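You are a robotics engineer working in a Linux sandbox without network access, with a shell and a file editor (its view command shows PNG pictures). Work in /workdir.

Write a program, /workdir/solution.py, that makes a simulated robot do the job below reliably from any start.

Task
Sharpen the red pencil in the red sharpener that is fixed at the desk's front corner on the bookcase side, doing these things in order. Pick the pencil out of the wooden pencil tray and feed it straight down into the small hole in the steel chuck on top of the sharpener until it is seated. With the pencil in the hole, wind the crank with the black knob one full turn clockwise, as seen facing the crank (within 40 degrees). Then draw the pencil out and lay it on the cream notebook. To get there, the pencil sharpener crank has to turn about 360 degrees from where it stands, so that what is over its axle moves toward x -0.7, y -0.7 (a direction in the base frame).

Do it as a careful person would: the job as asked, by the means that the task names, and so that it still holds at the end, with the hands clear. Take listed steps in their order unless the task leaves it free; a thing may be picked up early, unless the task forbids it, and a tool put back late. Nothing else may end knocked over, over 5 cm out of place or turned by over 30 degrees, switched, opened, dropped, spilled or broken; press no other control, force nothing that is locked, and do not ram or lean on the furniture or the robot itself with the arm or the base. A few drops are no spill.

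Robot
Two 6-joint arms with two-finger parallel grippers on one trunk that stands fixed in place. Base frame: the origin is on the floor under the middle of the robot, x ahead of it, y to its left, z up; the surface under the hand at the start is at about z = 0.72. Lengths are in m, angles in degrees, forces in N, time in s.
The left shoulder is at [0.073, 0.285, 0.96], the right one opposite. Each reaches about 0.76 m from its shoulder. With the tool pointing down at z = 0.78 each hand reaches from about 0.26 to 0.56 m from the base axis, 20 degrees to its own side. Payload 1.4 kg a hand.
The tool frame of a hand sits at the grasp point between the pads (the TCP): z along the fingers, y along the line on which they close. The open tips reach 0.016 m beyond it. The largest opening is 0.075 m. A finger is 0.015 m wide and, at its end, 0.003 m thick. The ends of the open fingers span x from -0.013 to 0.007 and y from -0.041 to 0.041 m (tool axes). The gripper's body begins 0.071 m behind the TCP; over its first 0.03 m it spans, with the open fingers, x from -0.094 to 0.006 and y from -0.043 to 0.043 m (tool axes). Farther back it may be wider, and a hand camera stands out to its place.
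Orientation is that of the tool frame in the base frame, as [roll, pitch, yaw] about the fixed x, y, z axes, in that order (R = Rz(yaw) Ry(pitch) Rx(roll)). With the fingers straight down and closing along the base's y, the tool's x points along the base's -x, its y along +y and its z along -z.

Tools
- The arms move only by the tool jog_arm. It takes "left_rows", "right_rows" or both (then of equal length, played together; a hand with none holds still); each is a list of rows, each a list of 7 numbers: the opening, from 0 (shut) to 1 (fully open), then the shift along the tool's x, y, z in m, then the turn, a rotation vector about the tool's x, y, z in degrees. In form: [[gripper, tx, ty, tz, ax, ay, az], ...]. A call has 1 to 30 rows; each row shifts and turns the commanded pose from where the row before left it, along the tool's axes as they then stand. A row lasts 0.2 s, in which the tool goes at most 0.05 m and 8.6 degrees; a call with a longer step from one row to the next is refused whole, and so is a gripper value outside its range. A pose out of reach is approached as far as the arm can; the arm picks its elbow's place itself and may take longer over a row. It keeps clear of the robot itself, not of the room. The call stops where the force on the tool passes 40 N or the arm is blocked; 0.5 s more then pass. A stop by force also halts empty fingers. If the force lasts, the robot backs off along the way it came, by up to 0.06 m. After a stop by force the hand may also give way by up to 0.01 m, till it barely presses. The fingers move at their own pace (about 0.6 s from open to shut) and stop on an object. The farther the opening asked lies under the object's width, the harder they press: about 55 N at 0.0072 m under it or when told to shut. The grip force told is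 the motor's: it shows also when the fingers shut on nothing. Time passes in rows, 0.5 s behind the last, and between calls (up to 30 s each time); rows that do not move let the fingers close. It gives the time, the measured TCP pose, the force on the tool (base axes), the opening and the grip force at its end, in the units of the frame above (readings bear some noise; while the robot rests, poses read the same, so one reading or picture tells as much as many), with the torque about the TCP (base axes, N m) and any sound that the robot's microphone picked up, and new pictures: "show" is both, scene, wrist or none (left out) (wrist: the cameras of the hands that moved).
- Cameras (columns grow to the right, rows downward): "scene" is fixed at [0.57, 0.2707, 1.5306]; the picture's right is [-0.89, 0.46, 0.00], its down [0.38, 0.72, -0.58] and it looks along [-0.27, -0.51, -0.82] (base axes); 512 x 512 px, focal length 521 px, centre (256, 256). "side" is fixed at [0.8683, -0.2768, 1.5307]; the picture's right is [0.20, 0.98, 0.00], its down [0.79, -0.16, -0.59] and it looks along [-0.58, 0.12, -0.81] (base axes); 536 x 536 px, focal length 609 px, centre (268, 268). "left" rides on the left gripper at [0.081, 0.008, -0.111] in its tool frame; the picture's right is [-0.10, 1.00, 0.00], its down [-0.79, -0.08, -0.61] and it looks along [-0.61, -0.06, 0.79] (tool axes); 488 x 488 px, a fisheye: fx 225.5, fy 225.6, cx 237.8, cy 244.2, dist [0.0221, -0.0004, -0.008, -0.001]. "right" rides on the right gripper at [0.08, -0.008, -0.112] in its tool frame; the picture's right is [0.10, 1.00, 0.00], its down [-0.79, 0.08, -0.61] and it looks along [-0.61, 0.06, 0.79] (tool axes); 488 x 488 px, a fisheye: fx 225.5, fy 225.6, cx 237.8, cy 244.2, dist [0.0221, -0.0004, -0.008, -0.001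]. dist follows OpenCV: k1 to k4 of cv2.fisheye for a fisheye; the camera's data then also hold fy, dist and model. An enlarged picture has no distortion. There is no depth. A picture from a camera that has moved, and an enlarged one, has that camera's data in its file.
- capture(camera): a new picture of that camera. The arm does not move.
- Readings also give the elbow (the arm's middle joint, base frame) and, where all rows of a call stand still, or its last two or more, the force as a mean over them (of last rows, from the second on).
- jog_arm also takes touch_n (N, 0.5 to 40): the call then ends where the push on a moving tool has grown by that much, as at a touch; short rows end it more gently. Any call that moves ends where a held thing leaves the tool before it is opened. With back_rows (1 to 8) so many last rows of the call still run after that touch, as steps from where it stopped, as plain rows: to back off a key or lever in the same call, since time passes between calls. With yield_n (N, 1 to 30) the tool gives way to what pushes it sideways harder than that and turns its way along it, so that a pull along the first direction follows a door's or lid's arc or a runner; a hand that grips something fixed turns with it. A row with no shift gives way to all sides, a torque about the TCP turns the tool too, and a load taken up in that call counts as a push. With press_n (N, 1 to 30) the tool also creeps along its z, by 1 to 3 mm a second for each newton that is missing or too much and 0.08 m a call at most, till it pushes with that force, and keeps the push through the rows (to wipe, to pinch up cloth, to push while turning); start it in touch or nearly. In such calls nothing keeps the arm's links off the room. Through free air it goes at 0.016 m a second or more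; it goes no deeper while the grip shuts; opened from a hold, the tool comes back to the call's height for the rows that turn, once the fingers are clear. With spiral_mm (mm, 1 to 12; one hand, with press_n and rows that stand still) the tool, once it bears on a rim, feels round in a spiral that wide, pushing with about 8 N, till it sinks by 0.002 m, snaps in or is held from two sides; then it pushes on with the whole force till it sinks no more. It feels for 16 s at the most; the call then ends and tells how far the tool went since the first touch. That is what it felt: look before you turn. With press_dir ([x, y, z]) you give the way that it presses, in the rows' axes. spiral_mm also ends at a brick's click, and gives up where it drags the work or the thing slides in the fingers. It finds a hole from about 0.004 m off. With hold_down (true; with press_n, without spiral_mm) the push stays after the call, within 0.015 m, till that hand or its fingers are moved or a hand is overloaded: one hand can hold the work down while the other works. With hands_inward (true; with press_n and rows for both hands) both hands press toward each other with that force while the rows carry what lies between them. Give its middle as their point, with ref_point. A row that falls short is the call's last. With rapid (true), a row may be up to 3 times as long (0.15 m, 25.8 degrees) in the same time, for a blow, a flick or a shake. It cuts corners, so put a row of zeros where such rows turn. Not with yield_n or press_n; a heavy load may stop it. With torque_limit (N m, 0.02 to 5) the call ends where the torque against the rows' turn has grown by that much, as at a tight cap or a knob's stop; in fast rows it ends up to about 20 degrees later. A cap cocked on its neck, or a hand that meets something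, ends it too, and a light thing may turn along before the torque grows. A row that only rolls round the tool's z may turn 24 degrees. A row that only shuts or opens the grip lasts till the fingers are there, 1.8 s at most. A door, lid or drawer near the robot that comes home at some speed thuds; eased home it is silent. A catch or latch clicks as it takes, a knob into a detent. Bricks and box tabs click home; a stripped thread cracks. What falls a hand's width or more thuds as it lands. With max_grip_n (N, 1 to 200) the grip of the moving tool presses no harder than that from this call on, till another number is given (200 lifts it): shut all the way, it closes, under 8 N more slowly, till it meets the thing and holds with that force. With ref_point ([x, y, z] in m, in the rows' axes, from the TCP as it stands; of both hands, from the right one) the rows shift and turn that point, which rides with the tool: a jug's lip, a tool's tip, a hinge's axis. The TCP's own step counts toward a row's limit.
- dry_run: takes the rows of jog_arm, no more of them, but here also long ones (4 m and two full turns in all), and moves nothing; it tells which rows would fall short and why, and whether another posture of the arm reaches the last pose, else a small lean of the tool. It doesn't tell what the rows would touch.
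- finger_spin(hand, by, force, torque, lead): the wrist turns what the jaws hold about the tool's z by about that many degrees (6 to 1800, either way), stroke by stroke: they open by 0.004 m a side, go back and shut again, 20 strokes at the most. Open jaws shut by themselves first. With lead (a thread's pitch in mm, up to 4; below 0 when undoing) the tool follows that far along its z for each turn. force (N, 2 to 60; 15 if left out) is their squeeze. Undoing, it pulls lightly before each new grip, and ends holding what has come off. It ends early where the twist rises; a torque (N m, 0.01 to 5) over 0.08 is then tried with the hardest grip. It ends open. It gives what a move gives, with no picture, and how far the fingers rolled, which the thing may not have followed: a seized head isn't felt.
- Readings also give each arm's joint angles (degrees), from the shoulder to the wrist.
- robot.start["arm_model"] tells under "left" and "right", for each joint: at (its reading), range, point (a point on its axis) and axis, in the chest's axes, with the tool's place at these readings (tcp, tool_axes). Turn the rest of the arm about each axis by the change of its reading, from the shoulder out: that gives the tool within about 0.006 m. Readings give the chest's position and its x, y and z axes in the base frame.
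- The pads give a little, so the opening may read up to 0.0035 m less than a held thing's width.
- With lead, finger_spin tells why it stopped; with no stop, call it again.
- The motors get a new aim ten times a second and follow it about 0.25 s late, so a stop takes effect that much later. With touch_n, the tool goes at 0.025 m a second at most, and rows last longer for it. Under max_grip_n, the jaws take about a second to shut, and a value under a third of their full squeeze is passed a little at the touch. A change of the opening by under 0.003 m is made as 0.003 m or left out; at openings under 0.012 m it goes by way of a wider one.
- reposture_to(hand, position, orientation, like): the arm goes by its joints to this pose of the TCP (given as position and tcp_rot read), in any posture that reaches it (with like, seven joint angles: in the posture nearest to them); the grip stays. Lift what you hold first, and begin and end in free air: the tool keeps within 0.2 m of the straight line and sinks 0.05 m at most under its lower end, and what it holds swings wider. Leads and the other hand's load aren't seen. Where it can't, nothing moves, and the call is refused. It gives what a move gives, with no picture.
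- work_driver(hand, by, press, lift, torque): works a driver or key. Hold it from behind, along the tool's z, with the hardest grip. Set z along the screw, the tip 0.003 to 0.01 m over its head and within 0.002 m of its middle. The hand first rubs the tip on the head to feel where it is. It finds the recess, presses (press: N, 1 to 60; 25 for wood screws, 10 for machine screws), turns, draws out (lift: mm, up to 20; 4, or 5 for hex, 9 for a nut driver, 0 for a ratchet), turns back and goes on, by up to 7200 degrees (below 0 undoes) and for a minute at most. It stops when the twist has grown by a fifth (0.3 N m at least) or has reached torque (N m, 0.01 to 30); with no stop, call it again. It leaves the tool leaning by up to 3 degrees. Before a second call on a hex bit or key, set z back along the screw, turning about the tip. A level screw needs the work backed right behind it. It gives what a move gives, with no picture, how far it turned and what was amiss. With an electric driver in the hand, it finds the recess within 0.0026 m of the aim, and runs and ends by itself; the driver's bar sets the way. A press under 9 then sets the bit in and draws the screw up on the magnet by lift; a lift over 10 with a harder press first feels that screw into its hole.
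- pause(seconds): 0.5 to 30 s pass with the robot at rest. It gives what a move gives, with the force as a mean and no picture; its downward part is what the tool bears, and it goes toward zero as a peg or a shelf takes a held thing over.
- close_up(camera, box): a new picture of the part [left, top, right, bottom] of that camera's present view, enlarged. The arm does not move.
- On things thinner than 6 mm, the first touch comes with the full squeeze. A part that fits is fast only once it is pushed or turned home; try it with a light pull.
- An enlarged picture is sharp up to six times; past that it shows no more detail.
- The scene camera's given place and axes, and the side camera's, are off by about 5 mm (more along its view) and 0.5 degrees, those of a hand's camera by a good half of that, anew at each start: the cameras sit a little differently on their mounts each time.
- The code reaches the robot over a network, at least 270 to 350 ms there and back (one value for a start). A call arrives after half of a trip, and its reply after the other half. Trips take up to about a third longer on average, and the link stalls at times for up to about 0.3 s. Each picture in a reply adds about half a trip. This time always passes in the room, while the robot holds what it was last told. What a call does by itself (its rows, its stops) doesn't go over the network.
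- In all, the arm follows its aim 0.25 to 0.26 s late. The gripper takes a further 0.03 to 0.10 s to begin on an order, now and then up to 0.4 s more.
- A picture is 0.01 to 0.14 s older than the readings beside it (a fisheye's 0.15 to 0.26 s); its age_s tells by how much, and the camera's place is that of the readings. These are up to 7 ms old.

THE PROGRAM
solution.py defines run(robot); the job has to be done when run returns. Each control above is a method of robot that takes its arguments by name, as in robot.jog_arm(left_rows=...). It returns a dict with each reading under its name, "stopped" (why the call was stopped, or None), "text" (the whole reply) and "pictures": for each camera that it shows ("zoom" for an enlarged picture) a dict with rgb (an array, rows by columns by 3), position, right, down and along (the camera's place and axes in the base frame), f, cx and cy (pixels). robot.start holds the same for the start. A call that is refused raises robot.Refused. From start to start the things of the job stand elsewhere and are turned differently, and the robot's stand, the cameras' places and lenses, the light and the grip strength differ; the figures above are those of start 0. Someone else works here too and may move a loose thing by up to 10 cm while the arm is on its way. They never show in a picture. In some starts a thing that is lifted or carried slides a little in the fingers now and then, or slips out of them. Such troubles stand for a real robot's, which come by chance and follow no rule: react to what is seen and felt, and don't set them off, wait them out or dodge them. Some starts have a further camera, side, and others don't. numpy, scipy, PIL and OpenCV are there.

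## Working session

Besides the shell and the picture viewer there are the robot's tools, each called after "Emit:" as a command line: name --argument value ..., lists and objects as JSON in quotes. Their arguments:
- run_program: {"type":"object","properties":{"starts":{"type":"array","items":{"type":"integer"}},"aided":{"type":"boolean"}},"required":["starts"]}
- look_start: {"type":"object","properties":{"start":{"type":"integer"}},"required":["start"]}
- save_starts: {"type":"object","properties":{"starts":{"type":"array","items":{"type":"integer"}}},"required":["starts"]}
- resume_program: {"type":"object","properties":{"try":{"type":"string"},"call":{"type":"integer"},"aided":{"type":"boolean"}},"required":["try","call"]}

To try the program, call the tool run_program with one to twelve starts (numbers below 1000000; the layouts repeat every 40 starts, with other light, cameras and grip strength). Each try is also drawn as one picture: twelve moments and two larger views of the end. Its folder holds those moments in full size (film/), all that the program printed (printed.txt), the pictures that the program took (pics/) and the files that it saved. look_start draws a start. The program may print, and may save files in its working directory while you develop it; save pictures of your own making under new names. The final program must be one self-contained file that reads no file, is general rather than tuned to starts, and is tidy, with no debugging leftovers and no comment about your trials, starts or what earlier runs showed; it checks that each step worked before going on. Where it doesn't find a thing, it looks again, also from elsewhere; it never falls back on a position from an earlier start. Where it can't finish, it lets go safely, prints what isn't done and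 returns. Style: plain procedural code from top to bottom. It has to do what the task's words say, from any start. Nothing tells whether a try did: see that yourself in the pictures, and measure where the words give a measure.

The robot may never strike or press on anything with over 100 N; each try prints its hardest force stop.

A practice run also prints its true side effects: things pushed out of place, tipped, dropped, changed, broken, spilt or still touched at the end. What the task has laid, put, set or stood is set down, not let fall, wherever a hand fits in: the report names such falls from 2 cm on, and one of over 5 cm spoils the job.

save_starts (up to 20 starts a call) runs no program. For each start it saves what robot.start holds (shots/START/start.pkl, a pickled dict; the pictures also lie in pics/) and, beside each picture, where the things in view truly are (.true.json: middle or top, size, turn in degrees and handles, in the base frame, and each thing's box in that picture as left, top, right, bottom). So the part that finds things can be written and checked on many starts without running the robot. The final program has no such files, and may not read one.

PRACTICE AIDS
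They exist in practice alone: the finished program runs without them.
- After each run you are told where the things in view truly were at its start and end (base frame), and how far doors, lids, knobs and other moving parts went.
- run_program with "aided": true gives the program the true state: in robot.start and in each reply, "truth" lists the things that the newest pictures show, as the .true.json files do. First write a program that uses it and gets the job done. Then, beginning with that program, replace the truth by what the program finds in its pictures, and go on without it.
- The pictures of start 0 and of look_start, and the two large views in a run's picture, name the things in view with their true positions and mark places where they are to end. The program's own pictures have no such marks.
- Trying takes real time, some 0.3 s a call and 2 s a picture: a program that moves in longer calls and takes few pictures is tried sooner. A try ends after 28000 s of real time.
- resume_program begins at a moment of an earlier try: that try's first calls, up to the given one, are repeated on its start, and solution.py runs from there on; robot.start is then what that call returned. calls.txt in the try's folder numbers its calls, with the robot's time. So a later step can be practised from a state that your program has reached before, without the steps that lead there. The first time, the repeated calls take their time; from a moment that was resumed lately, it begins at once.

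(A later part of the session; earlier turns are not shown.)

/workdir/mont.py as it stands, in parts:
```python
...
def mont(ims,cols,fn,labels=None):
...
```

View /workdir/v/a.png

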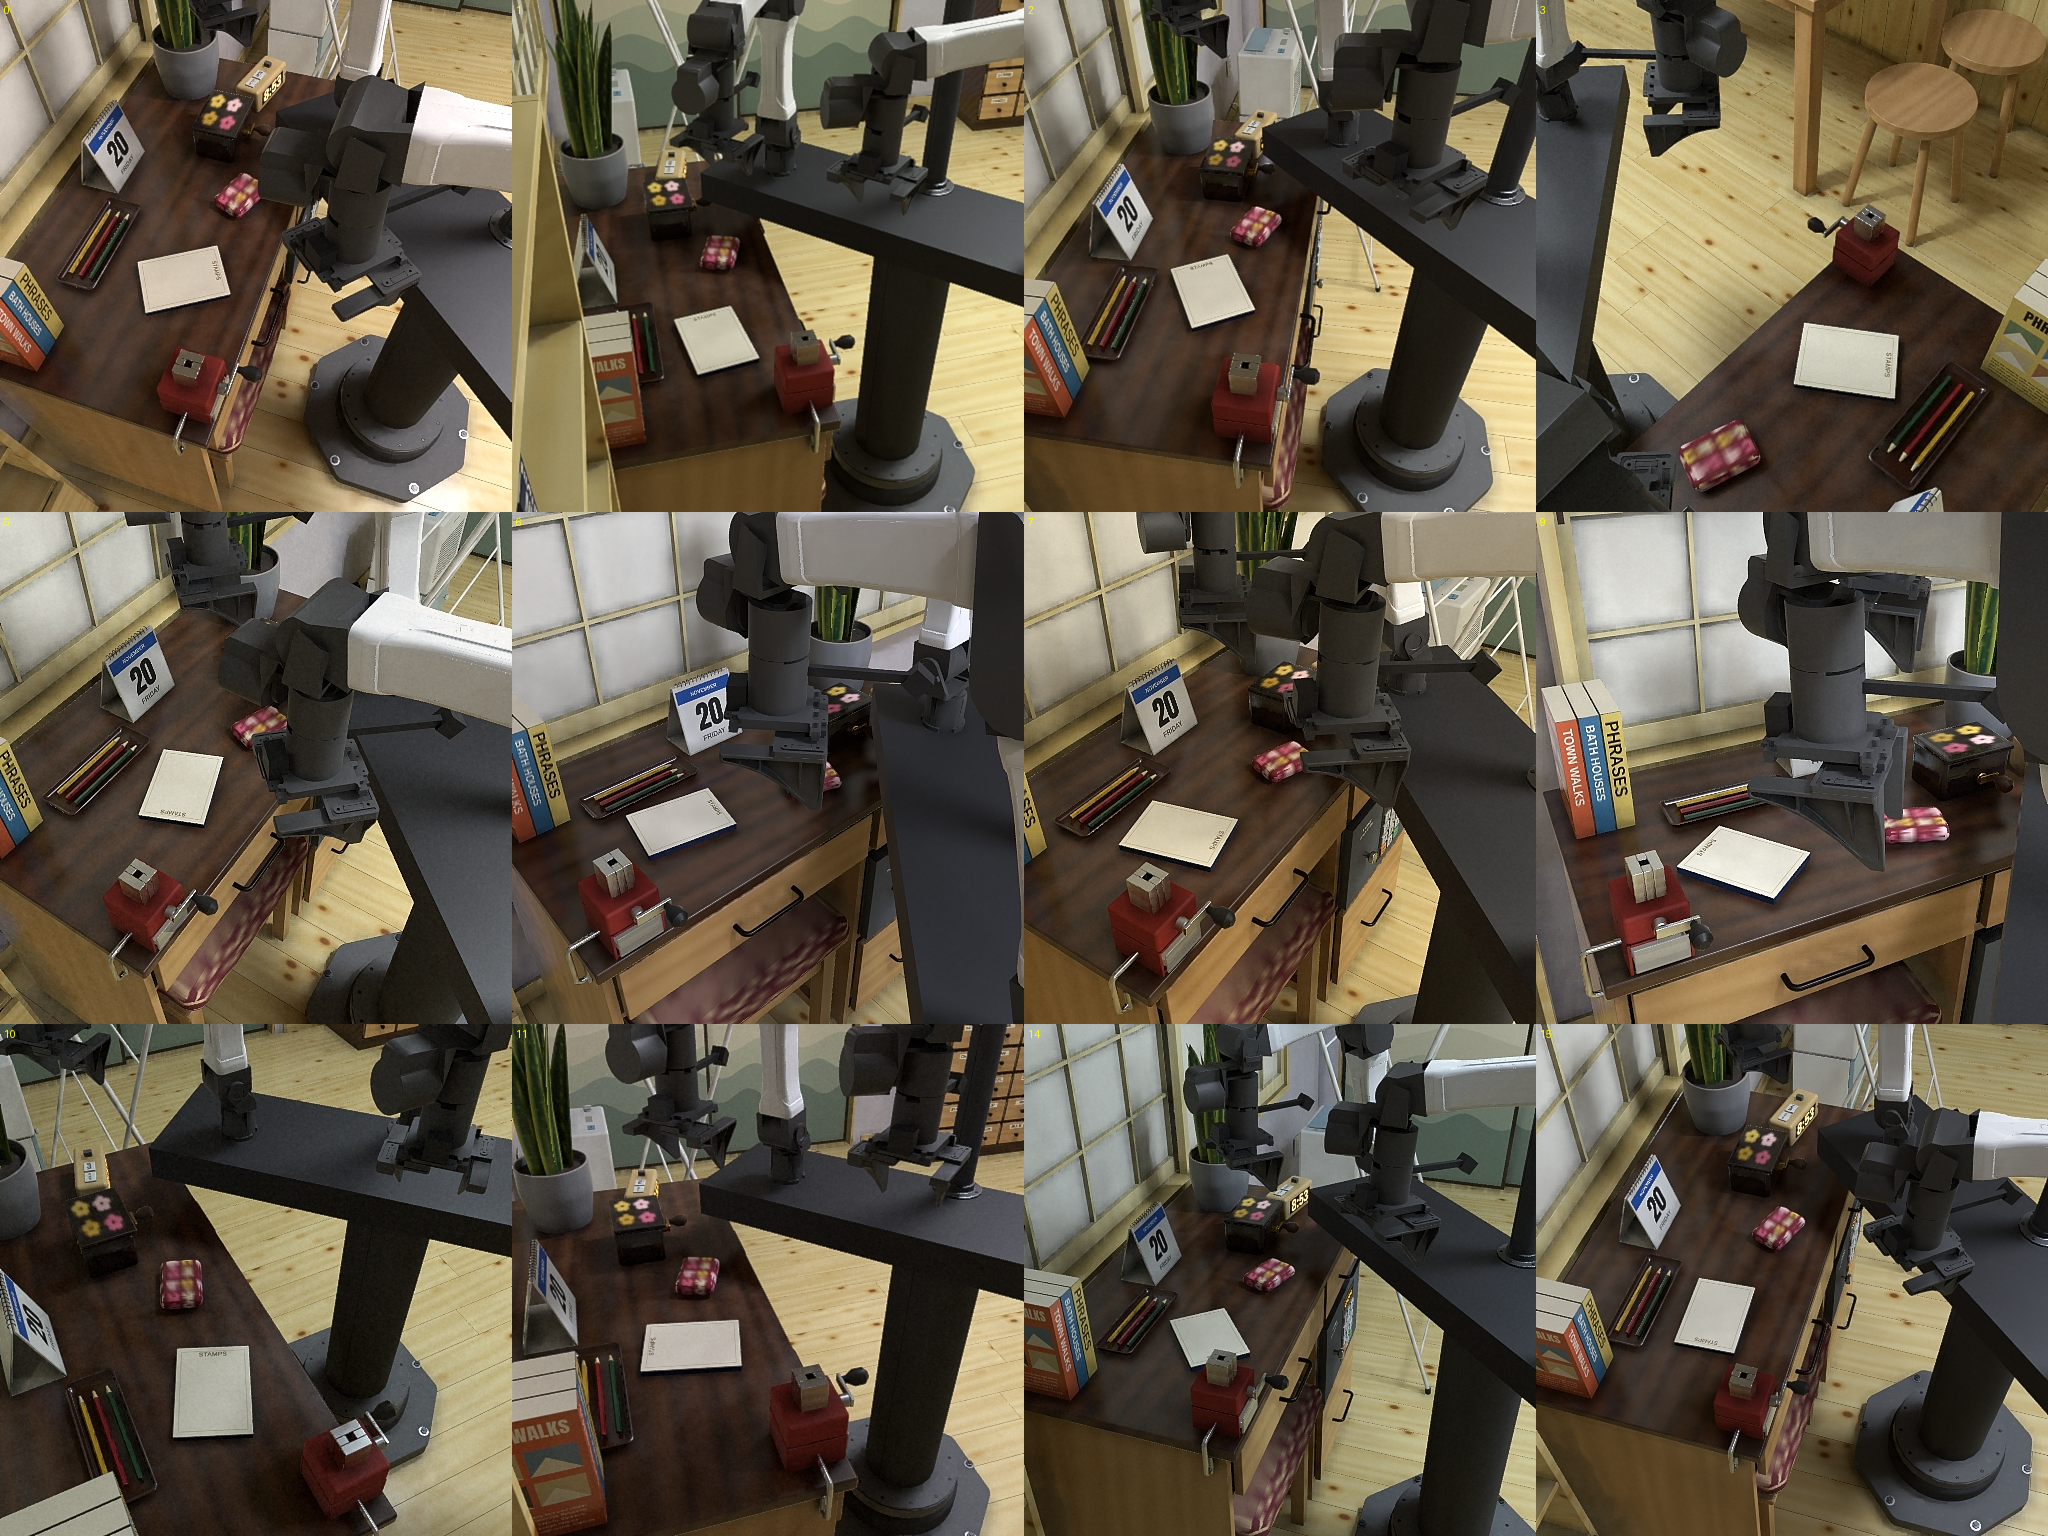

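View /workdir/v/b.png

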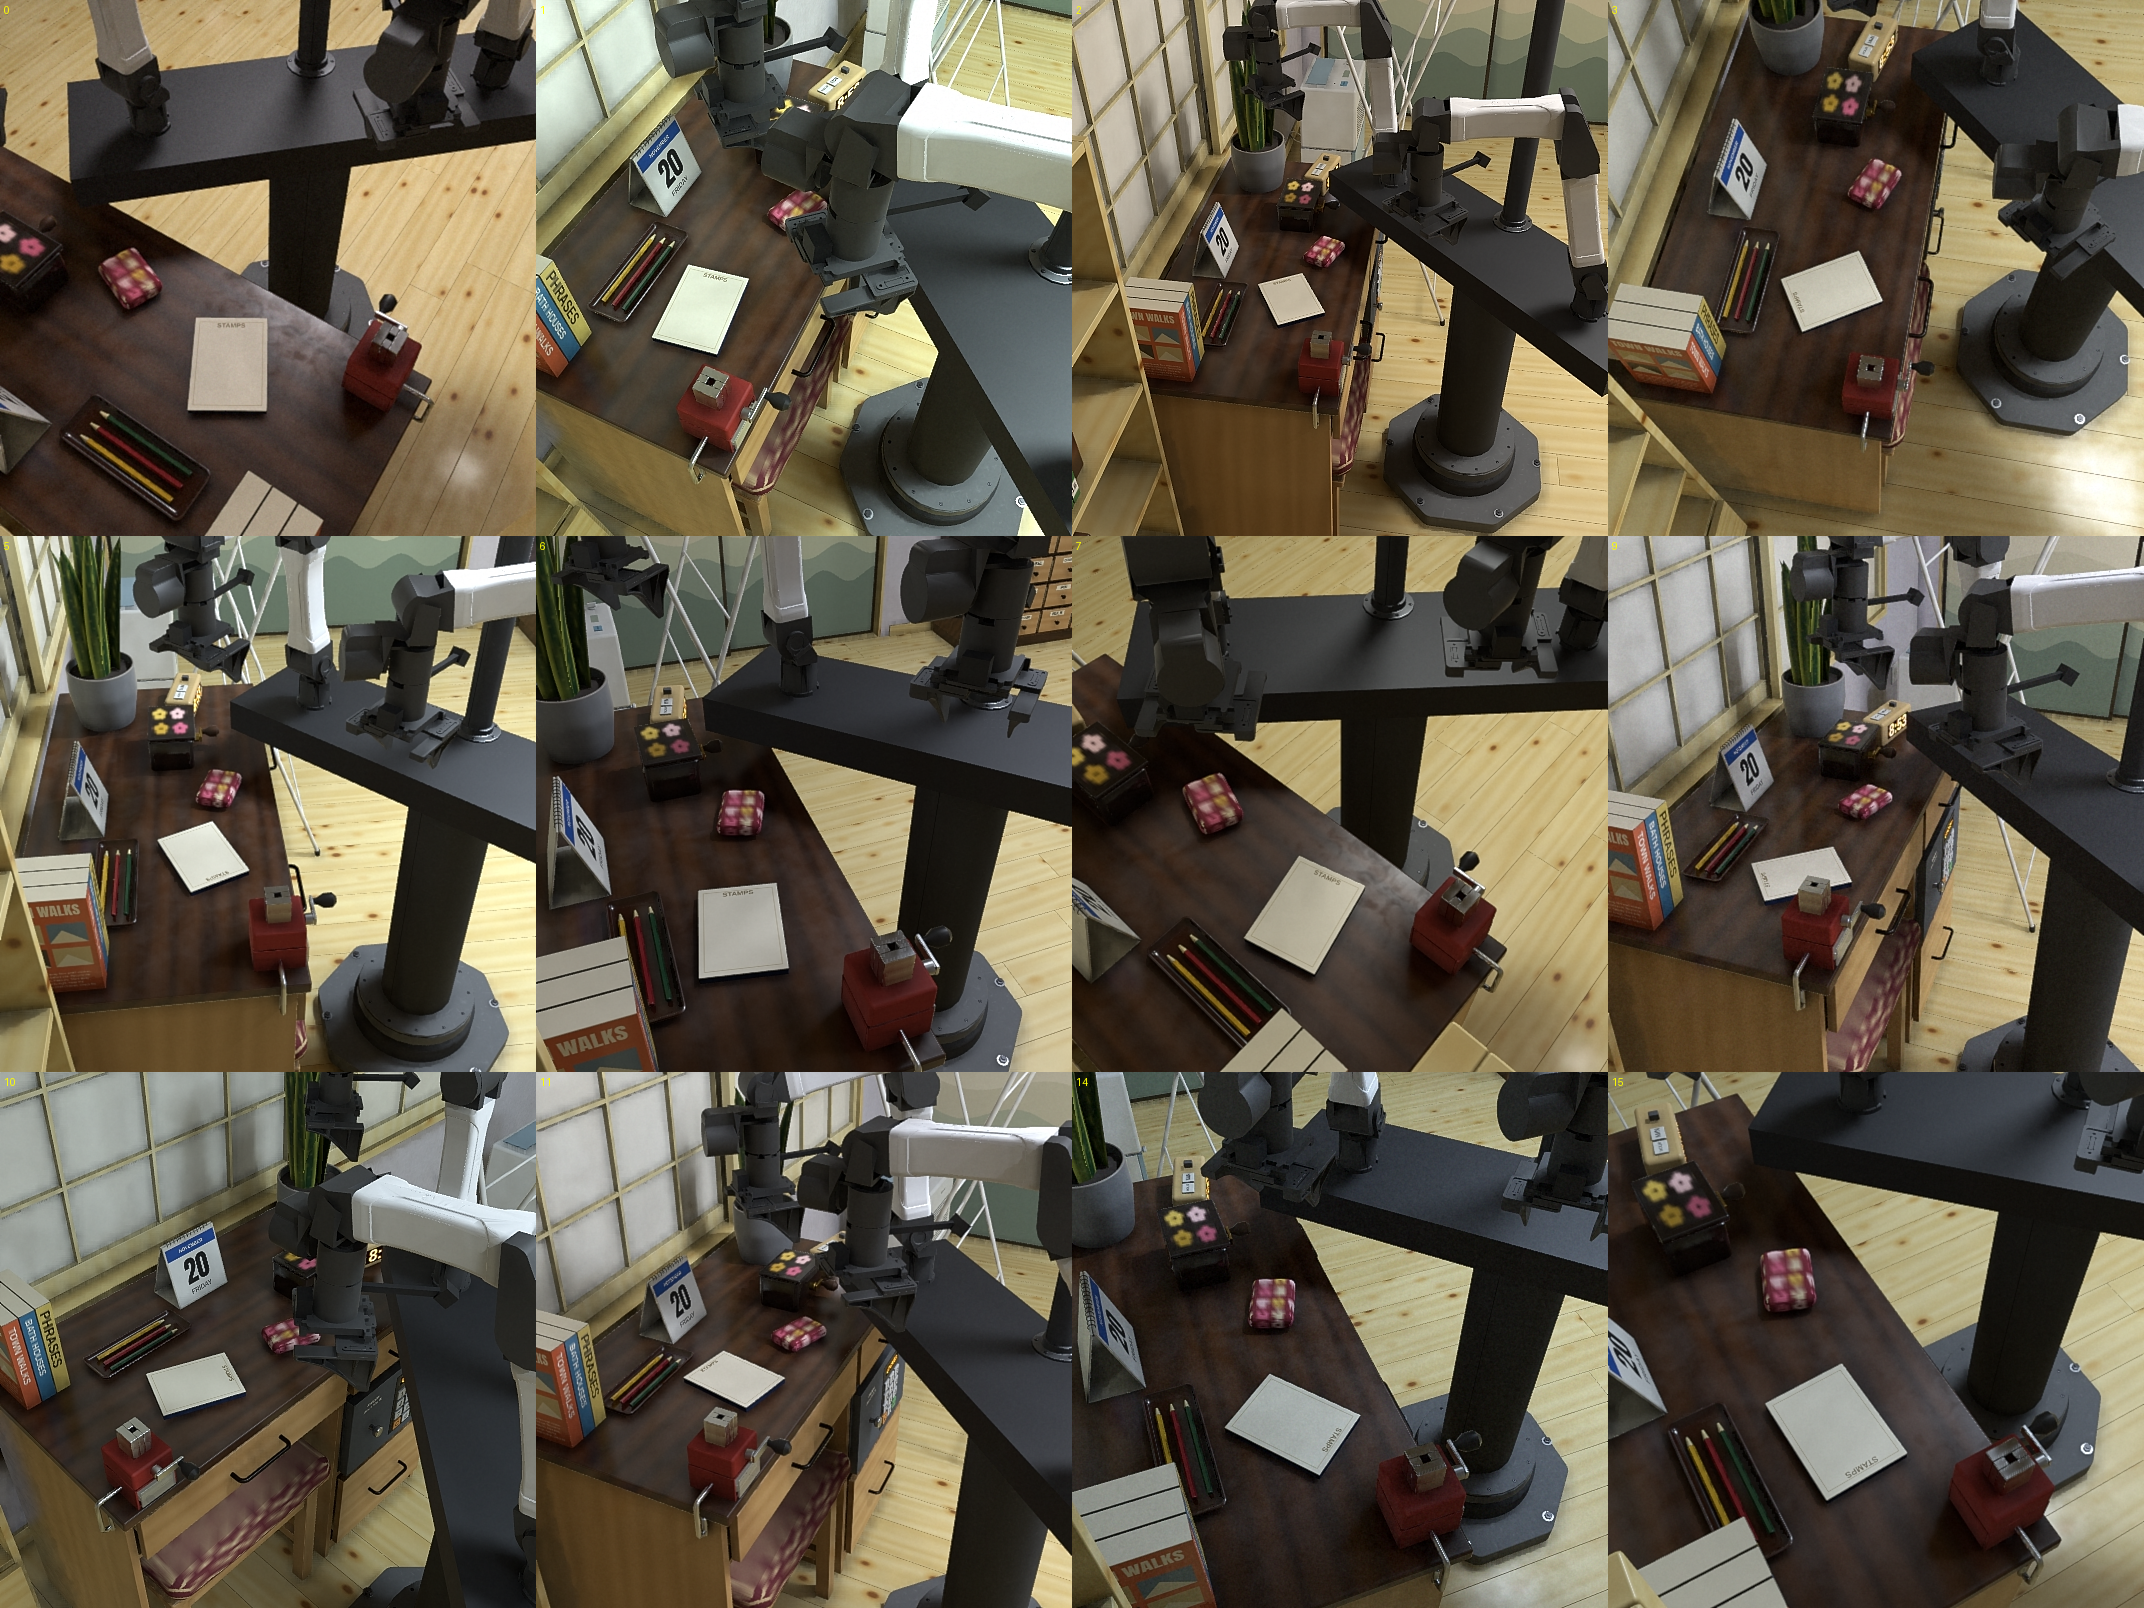

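```bash
cd /workdir; cat > solution.py <<'E'
import numpy as np, pickle
def proj(p,X):
    d=np.array(X)-p['position']; z=d@p['along']
    return np.array([p['cx']+p['f']*(d@p['right'])/z,p['cy']+p['f']*(d@p['down'])/z]),z
def run(robot):
    T={t['name']:t for t in robot.start['truth']} if isinstance(robot.start['truth'],list) else robot.start['truth']
    print(robot.start['truth'])
    out=[]
    for cam in ('scene','side'):
        p=robot.start['pictures'][cam]
        for X,r in ((np.array(T['sharpener hole']['top'])+[-0.02,0.01,-0.01],0.09),(np.array(T['sharpener hole']['top'])+[0,0,0.02],0.045),(T['pencil']['centre'],0.12),(robot.start['left_position'],0.12)):
            c,z=proj(p,X); h=p['f']*r/z
            try:
                q=robot.close_up(camera=cam,box=[int(c[0]-h),int(c[1]-h),int(c[0]+h),int(c[1]+h)])
                out.append(q['pictures']['zoom']); print({k:(v if k!='rgb' else v.shape) for k,v in out[-1].items()}); print(q['text'])
            except robot.Refused as e: print('refused',e)
    q=robot.close_up(camera='right',box=[140,200,340,400]); out.append(q['pictures']['zoom']);print({k:(v if k!='rgb' else v.shape) for k,v in out[-1].items()})
    pickle.dump(out,open('zooms.pkl','wb'))
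E
```

```text
(no output)
```

Emit:
run_program --starts '[6]' --aided true

```text
start 6: the program ran to its end; ended at 5 s after 9 calls; force stops 0; side effects: none; picture: runs/003_start6/film.png
truly, at the start (base frame, m): pencil middle [0.573, -0.268, 0.728], turned -135.0 degrees; sharpener hole top [0.516, 0.035, 0.802], turned -135.0 degrees; pencil sharpener crank middle [0.449, 0.067, 0.786], turned to 0.0 degrees (shut 0.0, open 360.0); stamp book middle [0.482, -0.178, 0.726], turned 124.0 degrees; music box lid middle [0.228, -0.468, 0.796], turned to -0.0 degrees (shut 0.0, open 100.0); alarm clock hour button middle [0.119, -0.552, 0.782], slid to -0.0 (shut 0.0, open 0.002); music box crank middle [0.166, -0.427, 0.758], turned to 0.1 degrees (shut 0.0, open 360.0); music box middle [0.23, -0.47, 0.755], turned -135.0 degrees; alarm clock minute button middle [0.091, -0.57, 0.782], slid to -0.0 (shut 0.0, open 0.002); snake plant middle [0.219, -0.686, 0.97], turned 45.0 degrees; alarm switch middle [0.058, -0.592, 0.787], slid to 0.0 (shut 0.0, open 0.016); alarm clock middle [0.081, -0.576, 0.75], turned -147.0 degrees; shavings drawer middle [0.504, 0.047, 0.74], slid to 0.0 (shut 0.0, open 0.051); coin purse middle [0.272, -0.301, 0.733]; desk calendar middle [0.487, -0.453, 0.785], turned -135.0 degrees; receipt drawer middle [0.125, -0.496, 0.626], slid to 0.0 (shut 0.0, open 0.296)
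truly, at the end (base frame, m): pencil middle [0.573, -0.268, 0.728], turned -135.0 degrees; sharpener hole top [0.516, 0.035, 0.802], turned -135.0 degrees; pencil sharpener crank middle [0.449, 0.067, 0.786], turned to 0.0 degrees (shut 0.0, open 360.0); stamp book middle [0.482, -0.178, 0.726], turned 124.0 degrees; music box lid middle [0.228, -0.468, 0.796], turned to -0.0 degrees (shut 0.0, open 100.0); alarm clock hour button middle [0.119, -0.552, 0.782], slid to -0.0 (shut 0.0, open 0.002); music box crank middle [0.166, -0.427, 0.758], turned to 0.1 degrees (shut 0.0, open 360.0); music box middle [0.23, -0.47, 0.755], turned -135.0 degrees; alarm clock minute button middle [0.091, -0.57, 0.782], slid to -0.0 (shut 0.0, open 0.002); snake plant middle [0.219, -0.686, 0.97], turned 45.0 degrees; alarm switch middle [0.058, -0.592, 0.787], slid to 0.0 (shut 0.0, open 0.016); alarm clock middle [0.081, -0.576, 0.75], turned -147.0 degrees; shavings drawer middle [0.504, 0.047, 0.74], slid to 0.0 (shut 0.0, open 0.051); coin purse middle [0.272, -0.301, 0.733]; desk calendar middle [0.487, -0.453, 0.785], turned -135.0 degrees; receipt drawer middle [0.125, -0.496, 0.626], slid to 0.0 (shut 0.0, open 0.296)
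truly, parts that move: pencil sharpener crank turns from 0 (shut) to 360 (open) degrees: 0 at the start, 0 to 0 on the way, 0 at the end; music box lid turns from 0 (shut) to 100 (open) degrees: -0 at the start, -0 to -0 on the way, -0 at the end; alarm clock hour button slides from 0 (shut) to 2 (open) mm: -0 at the start, -0 to -0 on the way, -0 at the end; music box crank turns from 0 (shut) to 360 (open) degrees: 0.1 at the start, 0.1 to 0.1 on the way, 0.1 at the end; alarm clock minute button slides from 0 (shut) to 2 (open) mm: -0 at the start, -0 to -0 on the way, -0 at the end; alarm switch slides from 0 (shut) to 16 (open) mm: 0 at the start, 0 to 0 on the way, 0 at the end; shavings drawer slides from 0 (shut) to 51 (open) mm: 0 at the start, 0 to 0 on the way, 0 at the end; receipt drawer slides from 0 (shut) to 296 (open) mm: 0 at the start, 0 to 0 on the way, 0 at the end
ides', 'axis': [-0.71, 0.71, 0.0], 'now': 0.0, 'shut_open': [0.0, 0.296]}]
{'position': array([0.2793, 0.5488, 1.3603]), 'right': array([-0.9968, -0.0793,  0.    ]), 'down': array([-0.0461,  0.5792, -0.8139]), 'along': array([ 0.0646, -0.8113, -0.581 ]), 'f': 2131.9, 'cx': 757.3, 'cy': -196.9, 'age_s': 0.124, 'rgb': (512, 512, 3)}
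3.58 times; it has an f, cx and cy of its own
{'position': array([0.2793, 0.5488, 1.3603]), 'right': array([-0.9968, -0.0793,  0.    ]), 'down': array([-0.0461,  0.5792, -0.8139]), 'along': array([ 0.0646, -0.8113, -0.581 ]), 'f': 4234.1, 'cx': 1368.9, 'cy': -476.4, 'age_s': 0.099, 'rgb': (512, 512, 3)}
7.11 times; it has an f, cx and cy of its own
{'position': array([0.2793, 0.5488, 1.3603]), 'right': array([-0.9968, -0.0793,  0.    ]), 'down': array([-0.0461,  0.5792, -0.8139]), 'along': array([ 0.0646, -0.8113, -0.581 ]), 'f': 2225.2, 'cx': 741.8, 'cy': 198.1, 'age_s': 0.118, 'rgb': (512, 512, 3)}
3.74 times; it has an f, cx and cy of its own
{'position': array([0.2793, 0.5488, 1.3603]), 'right': array([-0.9968, -0.0793,  0.    ]), 'down': array([-0.0461,  0.5792, -0.8139]), 'along': array([ 0.0646, -0.8113, -0.581 ]), 'f': 1325.5, 'cx': 152.5, 'cy': 240.4, 'age_s': 0.117, 'rgb': (512, 512, 3)}
2.23 times; it has an f, cx and cy of its own
{'position': array([0.9462, 0.1424, 1.3602]), 'right': array([-0.4314,  0.9022,  0.    ]), 'down': array([ 0.5468,  0.2614, -0.7954]), 'along': array([-0.7176, -0.3431, -0.6061]), 'f': 2084.1, 'cx': -46.6, 'cy': -266.3, 'age_s': 0.127, 'rgb': (536, 536, 3)}
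3.33 times; it has an f, cx and cy of its own
{'position': array([0.9462, 0.1424, 1.3602]), 'right': array([-0.4314,  0.9022,  0.    ]), 'down': array([ 0.5468,  0.2614, -0.7954]), 'along': array([-0.7176, -0.3431, -0.6061]), 'f': 3994.4, 'cx': -255.2, 'cy': -708.3, 'age_s': 0.129, 'rgb': (536, 536, 3)}
6.38 times; it has an f, cx and cy of its own
{'position': array([0.9462, 0.1424, 1.3602]), 'right': array([-0.4314,  0.9022,  0.    ]), 'down': array([ 0.5468,  0.2614, -0.7954]), 'along': array([-0.7176, -0.3431, -0.6061]), 'f': 1766.0, 'cx': 736.3, 'cy': -158.0, 'age_s': 0.128, 'rgb': (536, 536, 3)}
2.82 times; it has an f, cx and cy of its own
refused 541 is not a number from 0 to 536
{'position': array([ 0.1478, -0.4944,  1.1457]), 'right': array([-0.095 ,  0.9955, -0.0116]), 'down': array([0.7874, 0.0823, 0.6109]), 'along': array([ 0.6091,  0.0489, -0.7916]), 'f': 429.1, 'cx': 237.5, 'cy': 98.6, 'age_s': 0.241, 'rgb': (488, 488, 3)}
```

```bash
cd /workdir; ls -R runs/003_start6 | head -50; cat runs/003_start6/calls.txt; python3 -c "
import pickle,mont
z=pickle.load(open('runs/003_start6/zooms.pkl','rb'))
mont.mont([p['rgb'] for p in z],4,'v/a.png')"
```

```text
runs/003_start6:
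calls.txt
film
film.png
pics
printed.txt
solution.py
zooms.pkl

runs/003_start6/film:
00_0s.png
01_0s.png
02_0s.png
03_0s.png
04_0s.png
05_0s.png
06_5s.png
07_5s.png
08_5s.png
09_5s.png
10_5s.png
11_5s.png

runs/003_start6/pics:
000_left.json
000_left.png
000_right.json
000_right.png
000_scene.json
000_scene.png
000_side.json
000_side.png
001_zoom.json
001_zoom.png
002_zoom.json
002_zoom.png
003_zoom.json
003_zoom.png
004_zoom.json
004_zoom.png
005_zoom.json
005_zoom.png
006_zoom.json
006_zoom.png
007_zoom.json
007_zoom.png
008_zoom.json
008_zoom.png
1 0.3 s close_up
2 0.8 s close_up
3 1.3 s close_up
4 1.8 s close_up
5 2.4 s close_up
6 3.0 s close_up
7 3.5 s close_up
8 4.3 s close_up
```

View /workdir/v/a.png

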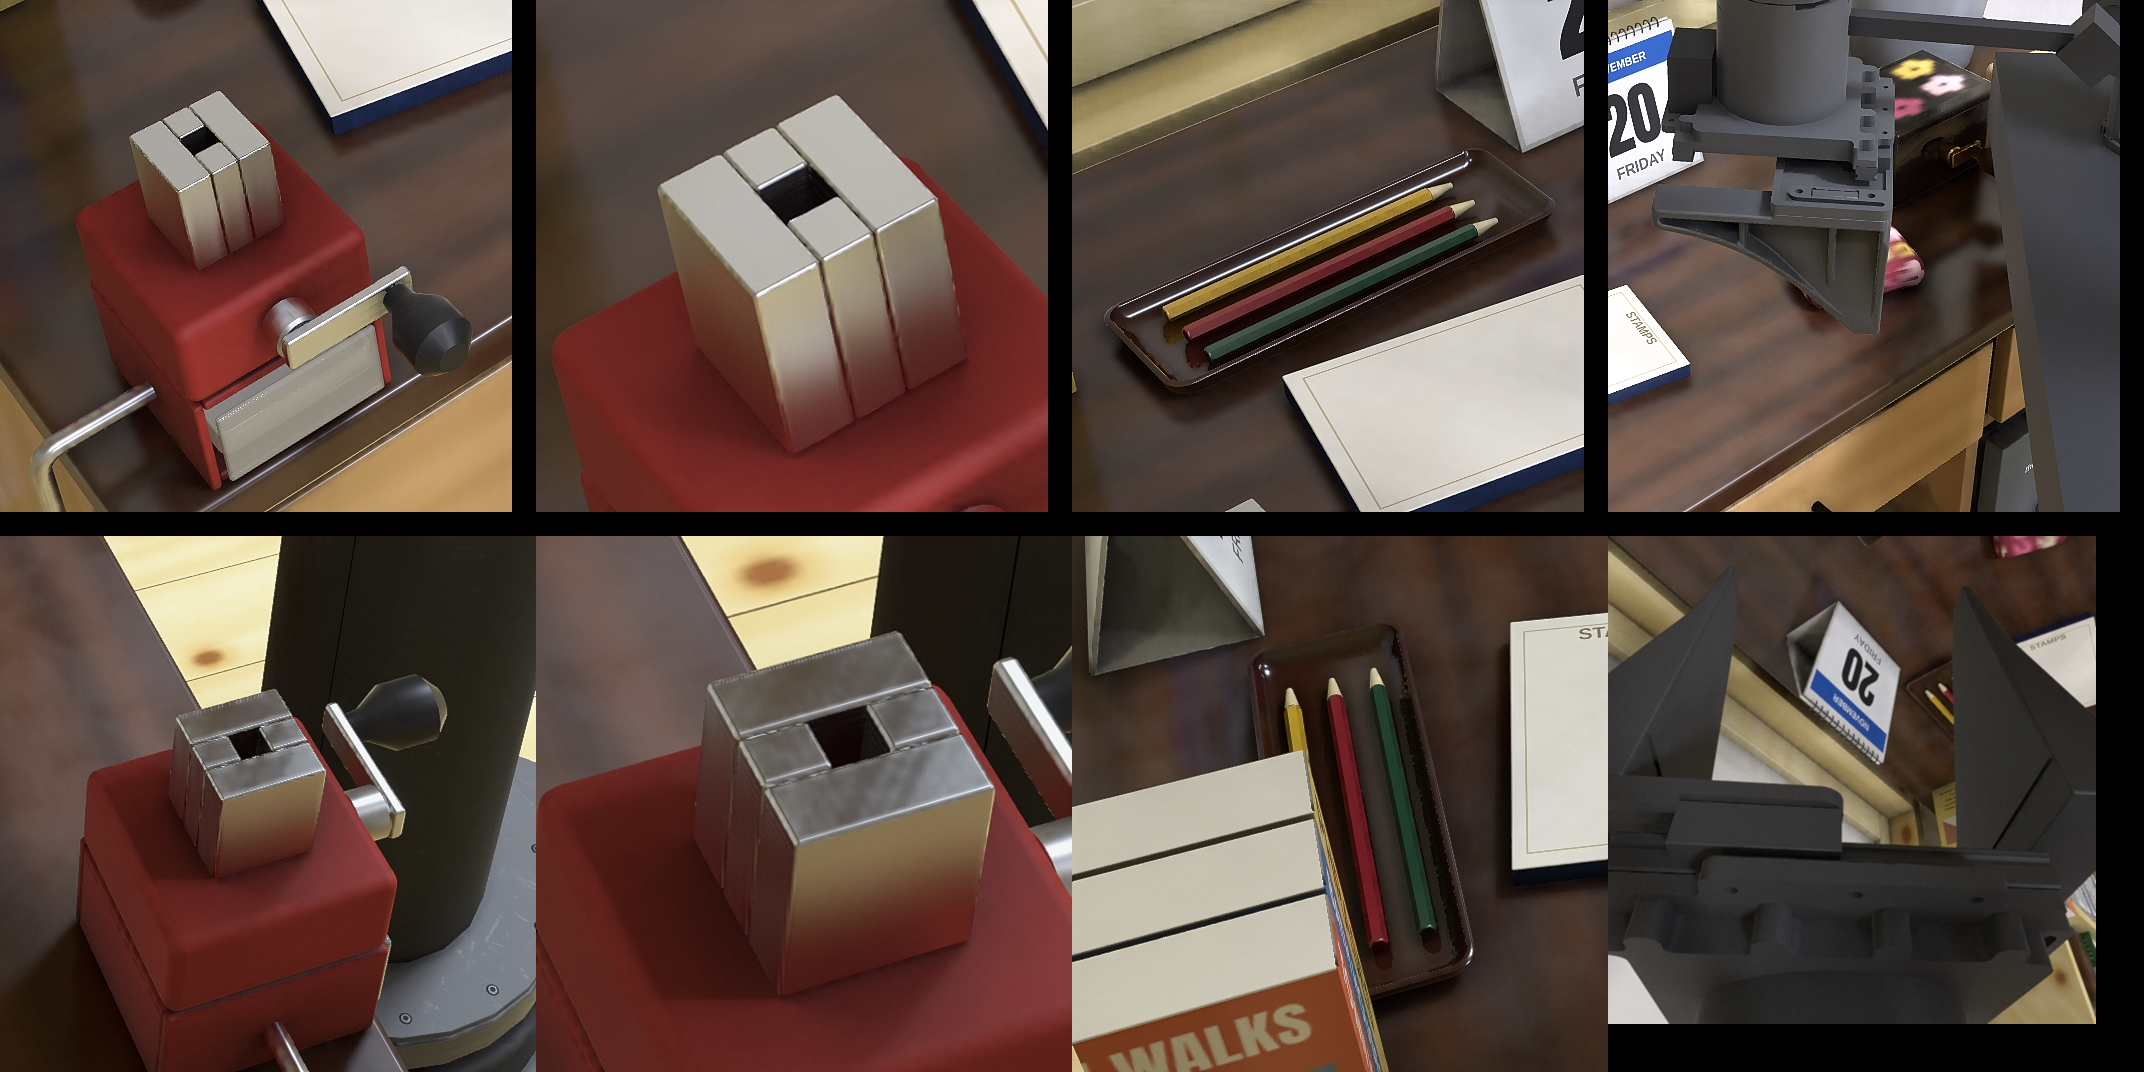

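```bash
cd /workdir; cat > geo.py <<'E'
import numpy as np,pickle
def ray(p,uv):
    d=p['right']*(uv[0]-p['cx'])/p['f']+p['down']*(uv[1]-p['cy'])/p['f']+p['along']; return d/np.linalg.norm(d)
def onz(p,uv,z):
    d=ray(p,uv); return p['position']+d*(z-p['position'][2])/d[2]
def tri(obs):
    A=np.zeros((3,3));b=np.zeros(3)
    for p,uv in obs:
        d=ray(p,uv);M=np.eye(3)-np.outer(d,d);A+=M;b+=M@p['position']
    return np.linalg.solve(A,b)
def proj(p,X):
    d=np.array(X)-p['position']; z=d@p['along']
    return np.stack([p['cx']+p['f']*(d@p['right'])/z,p['cy']+p['f']*(d@p['down'])/z],-1)
U=np.array([-1,-1,0])/2**.5;N=np.array([-1,1,0])/2**.5;Z=np.array([0,0,1.])
if __name__=='__main__':
    z=pickle.load(open('runs/003_start6/zooms.pkl','rb'))
    D=np.array([U,N,Z])
    a=z[1];b=z[5]
    def f(X): return np.round(D@(X-[0.516,0.035,0])*1000,1)
    for A,B in [((123,188),(261,309)),((300,95),(172,146)),((401,197),(363,96)),((220,294),(459,247)),((257,453),(436,405))]:
        print(f(tri([(a,A),(b,B)])))
    print('hole')
    for A in [(222,190),(272,163),(303,196),(253,224)]: print(f(onz(a,A,0.832)))
    for A in [(123,188),(300,95),(401,197),(220,294)]: print(f(onz(a,A,0.832)))
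    a=z[0];b=z[4]
    print('knob end',f(tri([(a,(455,356)),(b,(441,166))])))
    print('knob fat',f(tri([(a,(432,333)),(b,(414,176))])))
    print('knob neck',f(tri([(a,(395,297)),(b,(345,190))])))
    print('arm end',f(tri([(a,(408,268)),(b,(334,167))])))
    a=z[2];b=z[6]
    for A,B in [((378,185),(217,152)),((402,202),(260,142)),((424,220),(302,132)),((116,334),(308,408)),((137,355),(355,397)),((384,209),(263,160))]:
        print(np.round(D@(tri([(a,A),(b,B)])-[0.573,-0.268,0])*1000,1))
E
python3 geo.py
cat > kin.py <<'E'
import numpy as np,pickle
from scipy.spatial.transform import Rotation as Ro
from scipy.optimize import least_squares
S=pickle.load(open('shots/0/start.pkl','rb'))
def fk(side,q,st=S,pts=False):
    m=st['arm_model'][side]; R=np.eye(3);t=np.zeros(3);P=[]
    for i in range(7):
        P.append(R@np.array(m['point'][i])+t+[0,0,0.96])
        if i==2: continue
        r=Ro.from_rotvec(np.array(m['axis'][i])*np.radians(q[i]-m['at'][i])).as_matrix();p=np.array(m['point'][i])
        t=t+R@(p-r@p);R=R@r
    out=R@np.array(m['tcp'])+t+[0,0,0.9602],R@np.array(m['tool_axes']).T
    return out+(P,) if pts else out
def ik(side,p,R,q0=None):
    m=S['arm_model'][side];rg=np.array(m['range']);idx=[0,1,3,4,5,6]
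    q0=np.array(m['at'] if q0 is None else q0,float)
    def full(x):
        q=np.zeros(7);q[idx]=x;return q
    def res(x):
        a,b=fk(side,full(x));return np.r_[(a-p)*1000,Ro.from_matrix(b@R.T).as_rotvec()*200]
    r=least_squares(res,np.clip(q0[idx],rg[idx,0]+.1,rg[idx,1]-.1),bounds=(rg[idx,0],rg[idx,1]))
    return full(r.x),np.linalg.norm(r.fun)
if __name__=='__main__':
    for s in (1,5,12):
        st=pickle.load(open(f'shots/{s}/start.pkl','rb'))
        print(fk('right',st['right_joint angles'])[0],st['right_position'])
    U=np.array([-1,-1,0])/2**.5;N=np.array([-1,1,0])/2**.5;Z=np.array([0,0,1.])
    for P in ([0.524,-0.388],[0.58,-0.3],[0.647,-0.266],[0.632,-0.319],[0.603,-0.36]):
      for a,b in ((0,0),(10,0),(15,0),(20,0),(25,0),(30,0),(35,0),(40,0),(10,10),(15,10),(20,10),(25,10),(30,10),(15,15),(20,15),(25,15),(20,20)):
        R0=np.array([U,np.cross(-Z,U),-Z]).T
        R=R0@Ro.from_euler('x',b*np.sign(R0[:,1]@N),degrees=True).as_matrix()@Ro.from_euler('y',-a,degrees=True).as_matrix()
        q,e=ik('right',np.r_[P,0.728]-R[:,2]*0.012,R)
        if e<1: print(P,a,b,np.round(q),round(e,1),np.round(R[:,2],2))
E
python3 kin.py
```

```text
[-17.3 -12.5 839.8]
[ 17.3 -12.5 840.9]
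[ 17.1  22.5 841.3]
[-17.4  22.8 841.3]
[-17.7  22.6 801.6]
hole
[-3.00e-01 -9.80e+00  8.32e+02]
[  9.7 -10.2 832. ]
[9.80e+00 7.00e-01 8.32e+02]
[-2.00e-01  1.20e+00  8.32e+02]
[-13.4 -21.6 832. ]
[ 22.  -22.6 832. ]
[ 22.8  12.1 832. ]
[-12.7  12.6 832. ]
knob end [ 34.  101.2 788. ]
knob fat [ 32.7  89.  789.4]
knob neck [ 34.7  64.1 786.9]
arm end [ 41.6  62.  793.6]
[ 76.5 -13.9 729.1]
[ 77.    6.2 728.9]
[ 76.5  26.3 729.4]
[-76.9   5.3 725.5]
[-77.   24.6 724.9]
[ 66.4   5.9 728.6]
[ 0.29629877 -0.25950888  0.99228353] [0.2964, -0.2596, 0.9921]
[ 0.31362857 -0.32030273  1.03294866] [0.3137, -0.3204, 1.0327]
[ 0.31498753 -0.23752221  1.02624471] [0.3151, -0.2375, 1.0262]
[0.524, -0.388] 0 0 [ -7.  66.   0.  58.  56.  90. -52.] 0.0 [ 0.  0. -1.]
[0.524, -0.388] 10 0 [-10.  59.   0.  71.  44.  82. -54.] 0.0 [ 0.12  0.12 -0.98]
[0.524, -0.388] 15 0 [-11.  56.   0.  77.  39.  78. -55.] 0.0 [ 0.18  0.18 -0.97]
[0.524, -0.388] 20 0 [-13.  54.   0.  82.  33.  73. -56.] 0.0 [ 0.24  0.24 -0.94]
[0.524, -0.388] 25 0 [-14.  52.   0.  86.  29.  69. -57.] 0.0 [ 0.3   0.3  -0.91]
[0.524, -0.388] 30 0 [-16.  51.   0.  90.  24.  64. -58.] 0.0 [ 0.35  0.35 -0.87]
[0.524, -0.388] 35 0 [-18.  50.   0.  94.  19.  59. -58.] 0.0 [ 0.41  0.41 -0.82]
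[0.524, -0.388] 40 0 [-20.  49.   0.  97.  14.  54. -58.] 0.0 [ 0.45  0.45 -0.77]
[0.524, -0.388] 10 10 [ -7.  52.   0.  86.  28.  88. -53.] 0.0 [ 0.24  0.   -0.97]
[0.524, -0.388] 15 10 [ -9.  50.   0.  91.  22.  84. -54.] 0.0 [ 0.3   0.06 -0.95]
[0.524, -0.388] 20 10 [-11.  48.   0.  95.  17.  79. -55.] 0.0 [ 0.36  0.13 -0.93]
[0.524, -0.388] 25 10 [-12.  46.   0.  99.  12.  74. -56.] 0.0 [ 0.41  0.19 -0.89]
[0.524, -0.388] 30 10 [-14.  45.   0. 103.   8.  69. -57.] 0.0 [ 0.46  0.25 -0.85]
[0.524, -0.388] 15 15 [ -8.  47.   0.  97.  15.  87. -54.] 0.0 [ 0.36  0.01 -0.93]
[0.524, -0.388] 20 15 [ -9.  46.   0. 101.   9.  82. -55.] 0.0 [ 0.41  0.07 -0.91]
[0.524, -0.388] 25 15 [-11.  44.   0. 105.   4.  77. -57.] 0.0 [ 0.46  0.13 -0.88]
[0.524, -0.388] 20 20 [ -8.  44.   0. 107.   2.  85. -56.] 0.0 [ 0.47  0.01 -0.88]
[0.58, -0.3] 10 0 [  1.  73.   0.  43.  57.  83. -44.] 0.0 [ 0.12  0.12 -0.98]
[0.58, -0.3] 15 0 [ -0.  67.   0.  54.  48.  79. -44.] 0.0 [ 0.18  0.18 -0.97]
[0.58, -0.3] 20 0 [ -2.  63.   0.  63.  40.  76. -45.] 0.0 [ 0.24  0.24 -0.94]
[0.58, -0.3] 25 0 [ -3.  60.   0.  71.  32.  72. -45.] 0.0 [ 0.3   0.3  -0.91]
[0.58, -0.3] 30 0 [ -4.  57.   0.  77.  25.  68. -45.] 0.0 [ 0.35  0.35 -0.87]
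[0.58, -0.3] 35 0 [ -6.  55.   0.  83.  18.  64. -45.] 0.0 [ 0.41  0.41 -0.82]
[0.58, -0.3] 40 0 [ -7.  54.   0.  88.  11.  60. -44.] 0.0 [ 0.45  0.45 -0.77]
[0.58, -0.3] 10 10 [  4.  64.   0.  63.  39.  91. -42.] 0.0 [ 0.24  0.   -0.97]
[0.58, -0.3] 15 10 [  2.  60.   0.  71.  32.  87. -44.] 0.0 [ 0.3   0.06 -0.95]
[0.58, -0.3] 20 10 [  1.  57.   0.  78.  24.  83. -44.] 0.0 [ 0.36  0.13 -0.93]
[0.58, -0.3] 25 10 [ -0.  54.   0.  84.  17.  79. -45.] 0.0 [ 0.41  0.19 -0.89]
[0.58, -0.3] 30 10 [ -2.  52.   0.  89.  10.  75. -46.] 0.0 [ 0.46  0.25 -0.85]
[0.58, -0.3] 15 15 [  4.  57.   0.  78.  24.  91. -43.] 0.0 [ 0.36  0.01 -0.93]
[0.58, -0.3] 20 15 [  2.  54.   0.  84.  17.  87. -45.] 0.0 [ 0.41  0.07 -0.91]
[0.58, -0.3] 25 15 [  1.  52.   0.  90.  10.  83. -46.] 0.0 [ 0.46  0.13 -0.88]
[0.58, -0.3] 20 20 [  4.  53.   0.  89.  10.  91. -45.] 0.0 [ 0.47  0.01 -0.88]
[0.647, -0.266] 30 0 [ -0.  76.   0.  40.  42.  69. -41.] 0.0 [ 0.35  0.35 -0.87]
[0.647, -0.266] 35 0 [ -1.  71.   0.  52.  32.  65. -41.] 0.0 [ 0.41  0.41 -0.82]
[0.647, -0.266] 40 0 [ -3.  68.   0.  61.  22.  62. -40.] 0.0 [ 0.45  0.45 -0.77]
[0.647, -0.266] 20 10 [  4.  77.   0.  37.  44.  84. -41.] 0.0 [ 0.36  0.13 -0.93]
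[0.647, -0.266] 25 10 [  3.  70.   0.  51.  33.  81. -42.] 0.0 [ 0.41  0.19 -0.89]
[0.647, -0.266] 30 10 [  2.  66.   0.  60.  24.  77. -42.] 0.0 [ 0.46  0.25 -0.85]
[0.647, -0.266] 15 15 [  7.  79.   0.  34.  47.  92. -41.] 0.0 [ 0.36  0.01 -0.93]
[0.647, -0.266] 20 15 [  6.  71.   0.  49.  35.  88. -42.] 0.0 [ 0.41  0.07 -0.91]
[0.647, -0.266] 25 15 [  5.  67.   0.  60.  25.  84. -42.] 0.0 [ 0.46  0.13 -0.88]
[0.647, -0.266] 20 20 [  7.  68.   0.  58.  26.  92. -42.] 0.0 [ 0.47  0.01 -0.88]
[0.632, -0.319] 25 0 [ -5.  78.   0.  35.  51.  71. -47.] 0.0 [ 0.3   0.3  -0.91]
[0.632, -0.319] 30 0 [ -6.  72.   0.  48.  40.  67. -47.] 0.0 [ 0.35  0.35 -0.87]
[0.632, -0.319] 35 0 [ -7.  68.   0.  57.  32.  63. -47.] 0.0 [ 0.41  0.41 -0.82]
[0.632, -0.319] 40 0 [ -8.  66.   0.  64.  24.  59. -46.] 0.0 [ 0.45  0.45 -0.77]
[0.632, -0.319] 15 10 [  0.  76.   0.  38.  48.  86. -46.] 0.0 [ 0.3   0.06 -0.95]
[0.632, -0.319] 20 10 [ -1.  70.   0.  51.  38.  82. -46.] 0.0 [ 0.36  0.13 -0.93]
[0.632, -0.319] 25 10 [ -2.  66.   0.  60.  30.  78. -47.] 0.0 [ 0.41  0.19 -0.89]
[0.632, -0.319] 30 10 [ -4.  63.   0.  67.  22.  74. -47.] 0.0 [ 0.46  0.25 -0.85]
[0.632, -0.319] 15 15 [  1.  70.   0.  51.  38.  90. -46.] 0.0 [ 0.36  0.01 -0.93]
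[0.632, -0.319] 20 15 [  0.  66.   0.  60.  29.  86. -47.] 0.0 [ 0.41  0.07 -0.91]
[0.632, -0.319] 25 15 [ -1.  63.   0.  68.  22.  82. -48.] 0.0 [ 0.46  0.13 -0.88]
[0.632, -0.319] 20 20 [  1.  63.   0.  68.  21.  90. -47.] 0.0 [ 0.47  0.01 -0.88]
[0.603, -0.36] 15 0 [ -7.  80.   0.  28.  62.  78. -51.] 0.0 [ 0.18  0.18 -0.97]
[0.603, -0.36] 20 0 [ -8.  73.   0.  44.  51.  74. -51.] 0.0 [ 0.24  0.24 -0.94]
[0.603, -0.36] 25 0 [ -9.  68.   0.  53.  43.  70. -52.] 0.0 [ 0.3   0.3  -0.91]
[0.603, -0.36] 30 0 [-11.  65.   0.  61.  36.  66. -52.] 0.0 [ 0.35  0.35 -0.87]
[0.603, -0.36] 35 0 [-12.  63.   0.  67.  29.  61. -52.] 0.0 [ 0.41  0.41 -0.82]
[0.603, -0.36] 40 0 [-14.  61.   0.  72.  23.  57. -51.] 0.0 [ 0.45  0.45 -0.77]
[0.603, -0.36] 10 10 [ -3.  71.   0.  49.  47.  89. -49.] 0.0 [ 0.24  0.   -0.97]
[0.603, -0.36] 15 10 [ -4.  66.   0.  58.  38.  85. -50.] 0.0 [ 0.3   0.06 -0.95]
[0.603, -0.36] 20 10 [ -6.  62.   0.  66.  31.  81. -51.] 0.0 [ 0.36  0.13 -0.93]
[0.603, -0.36] 25 10 [ -7.  60.   0.  72.  25.  76. -52.] 0.0 [ 0.41  0.19 -0.89]
[0.603, -0.36] 30 10 [ -9.  58.   0.  78.  19.  72. -52.] 0.0 [ 0.46  0.25 -0.85]
[0.603, -0.36] 15 15 [ -3.  62.   0.  67.  30.  88. -50.] 0.0 [ 0.36  0.01 -0.93]
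[0.603, -0.36] 20 15 [ -5.  59.   0.  74.  23.  84. -51.] 0.0 [ 0.41  0.07 -0.91]
[0.603, -0.36] 25 15 [ -6.  57.   0.  79.  17.  80. -52.] 0.0 [ 0.46  0.13 -0.88]
[0.603, -0.36] 20 20 [ -4.  57.   0.  80.  15.  88. -51.] 0.0 [ 0.47  0.01 -0.88]
```

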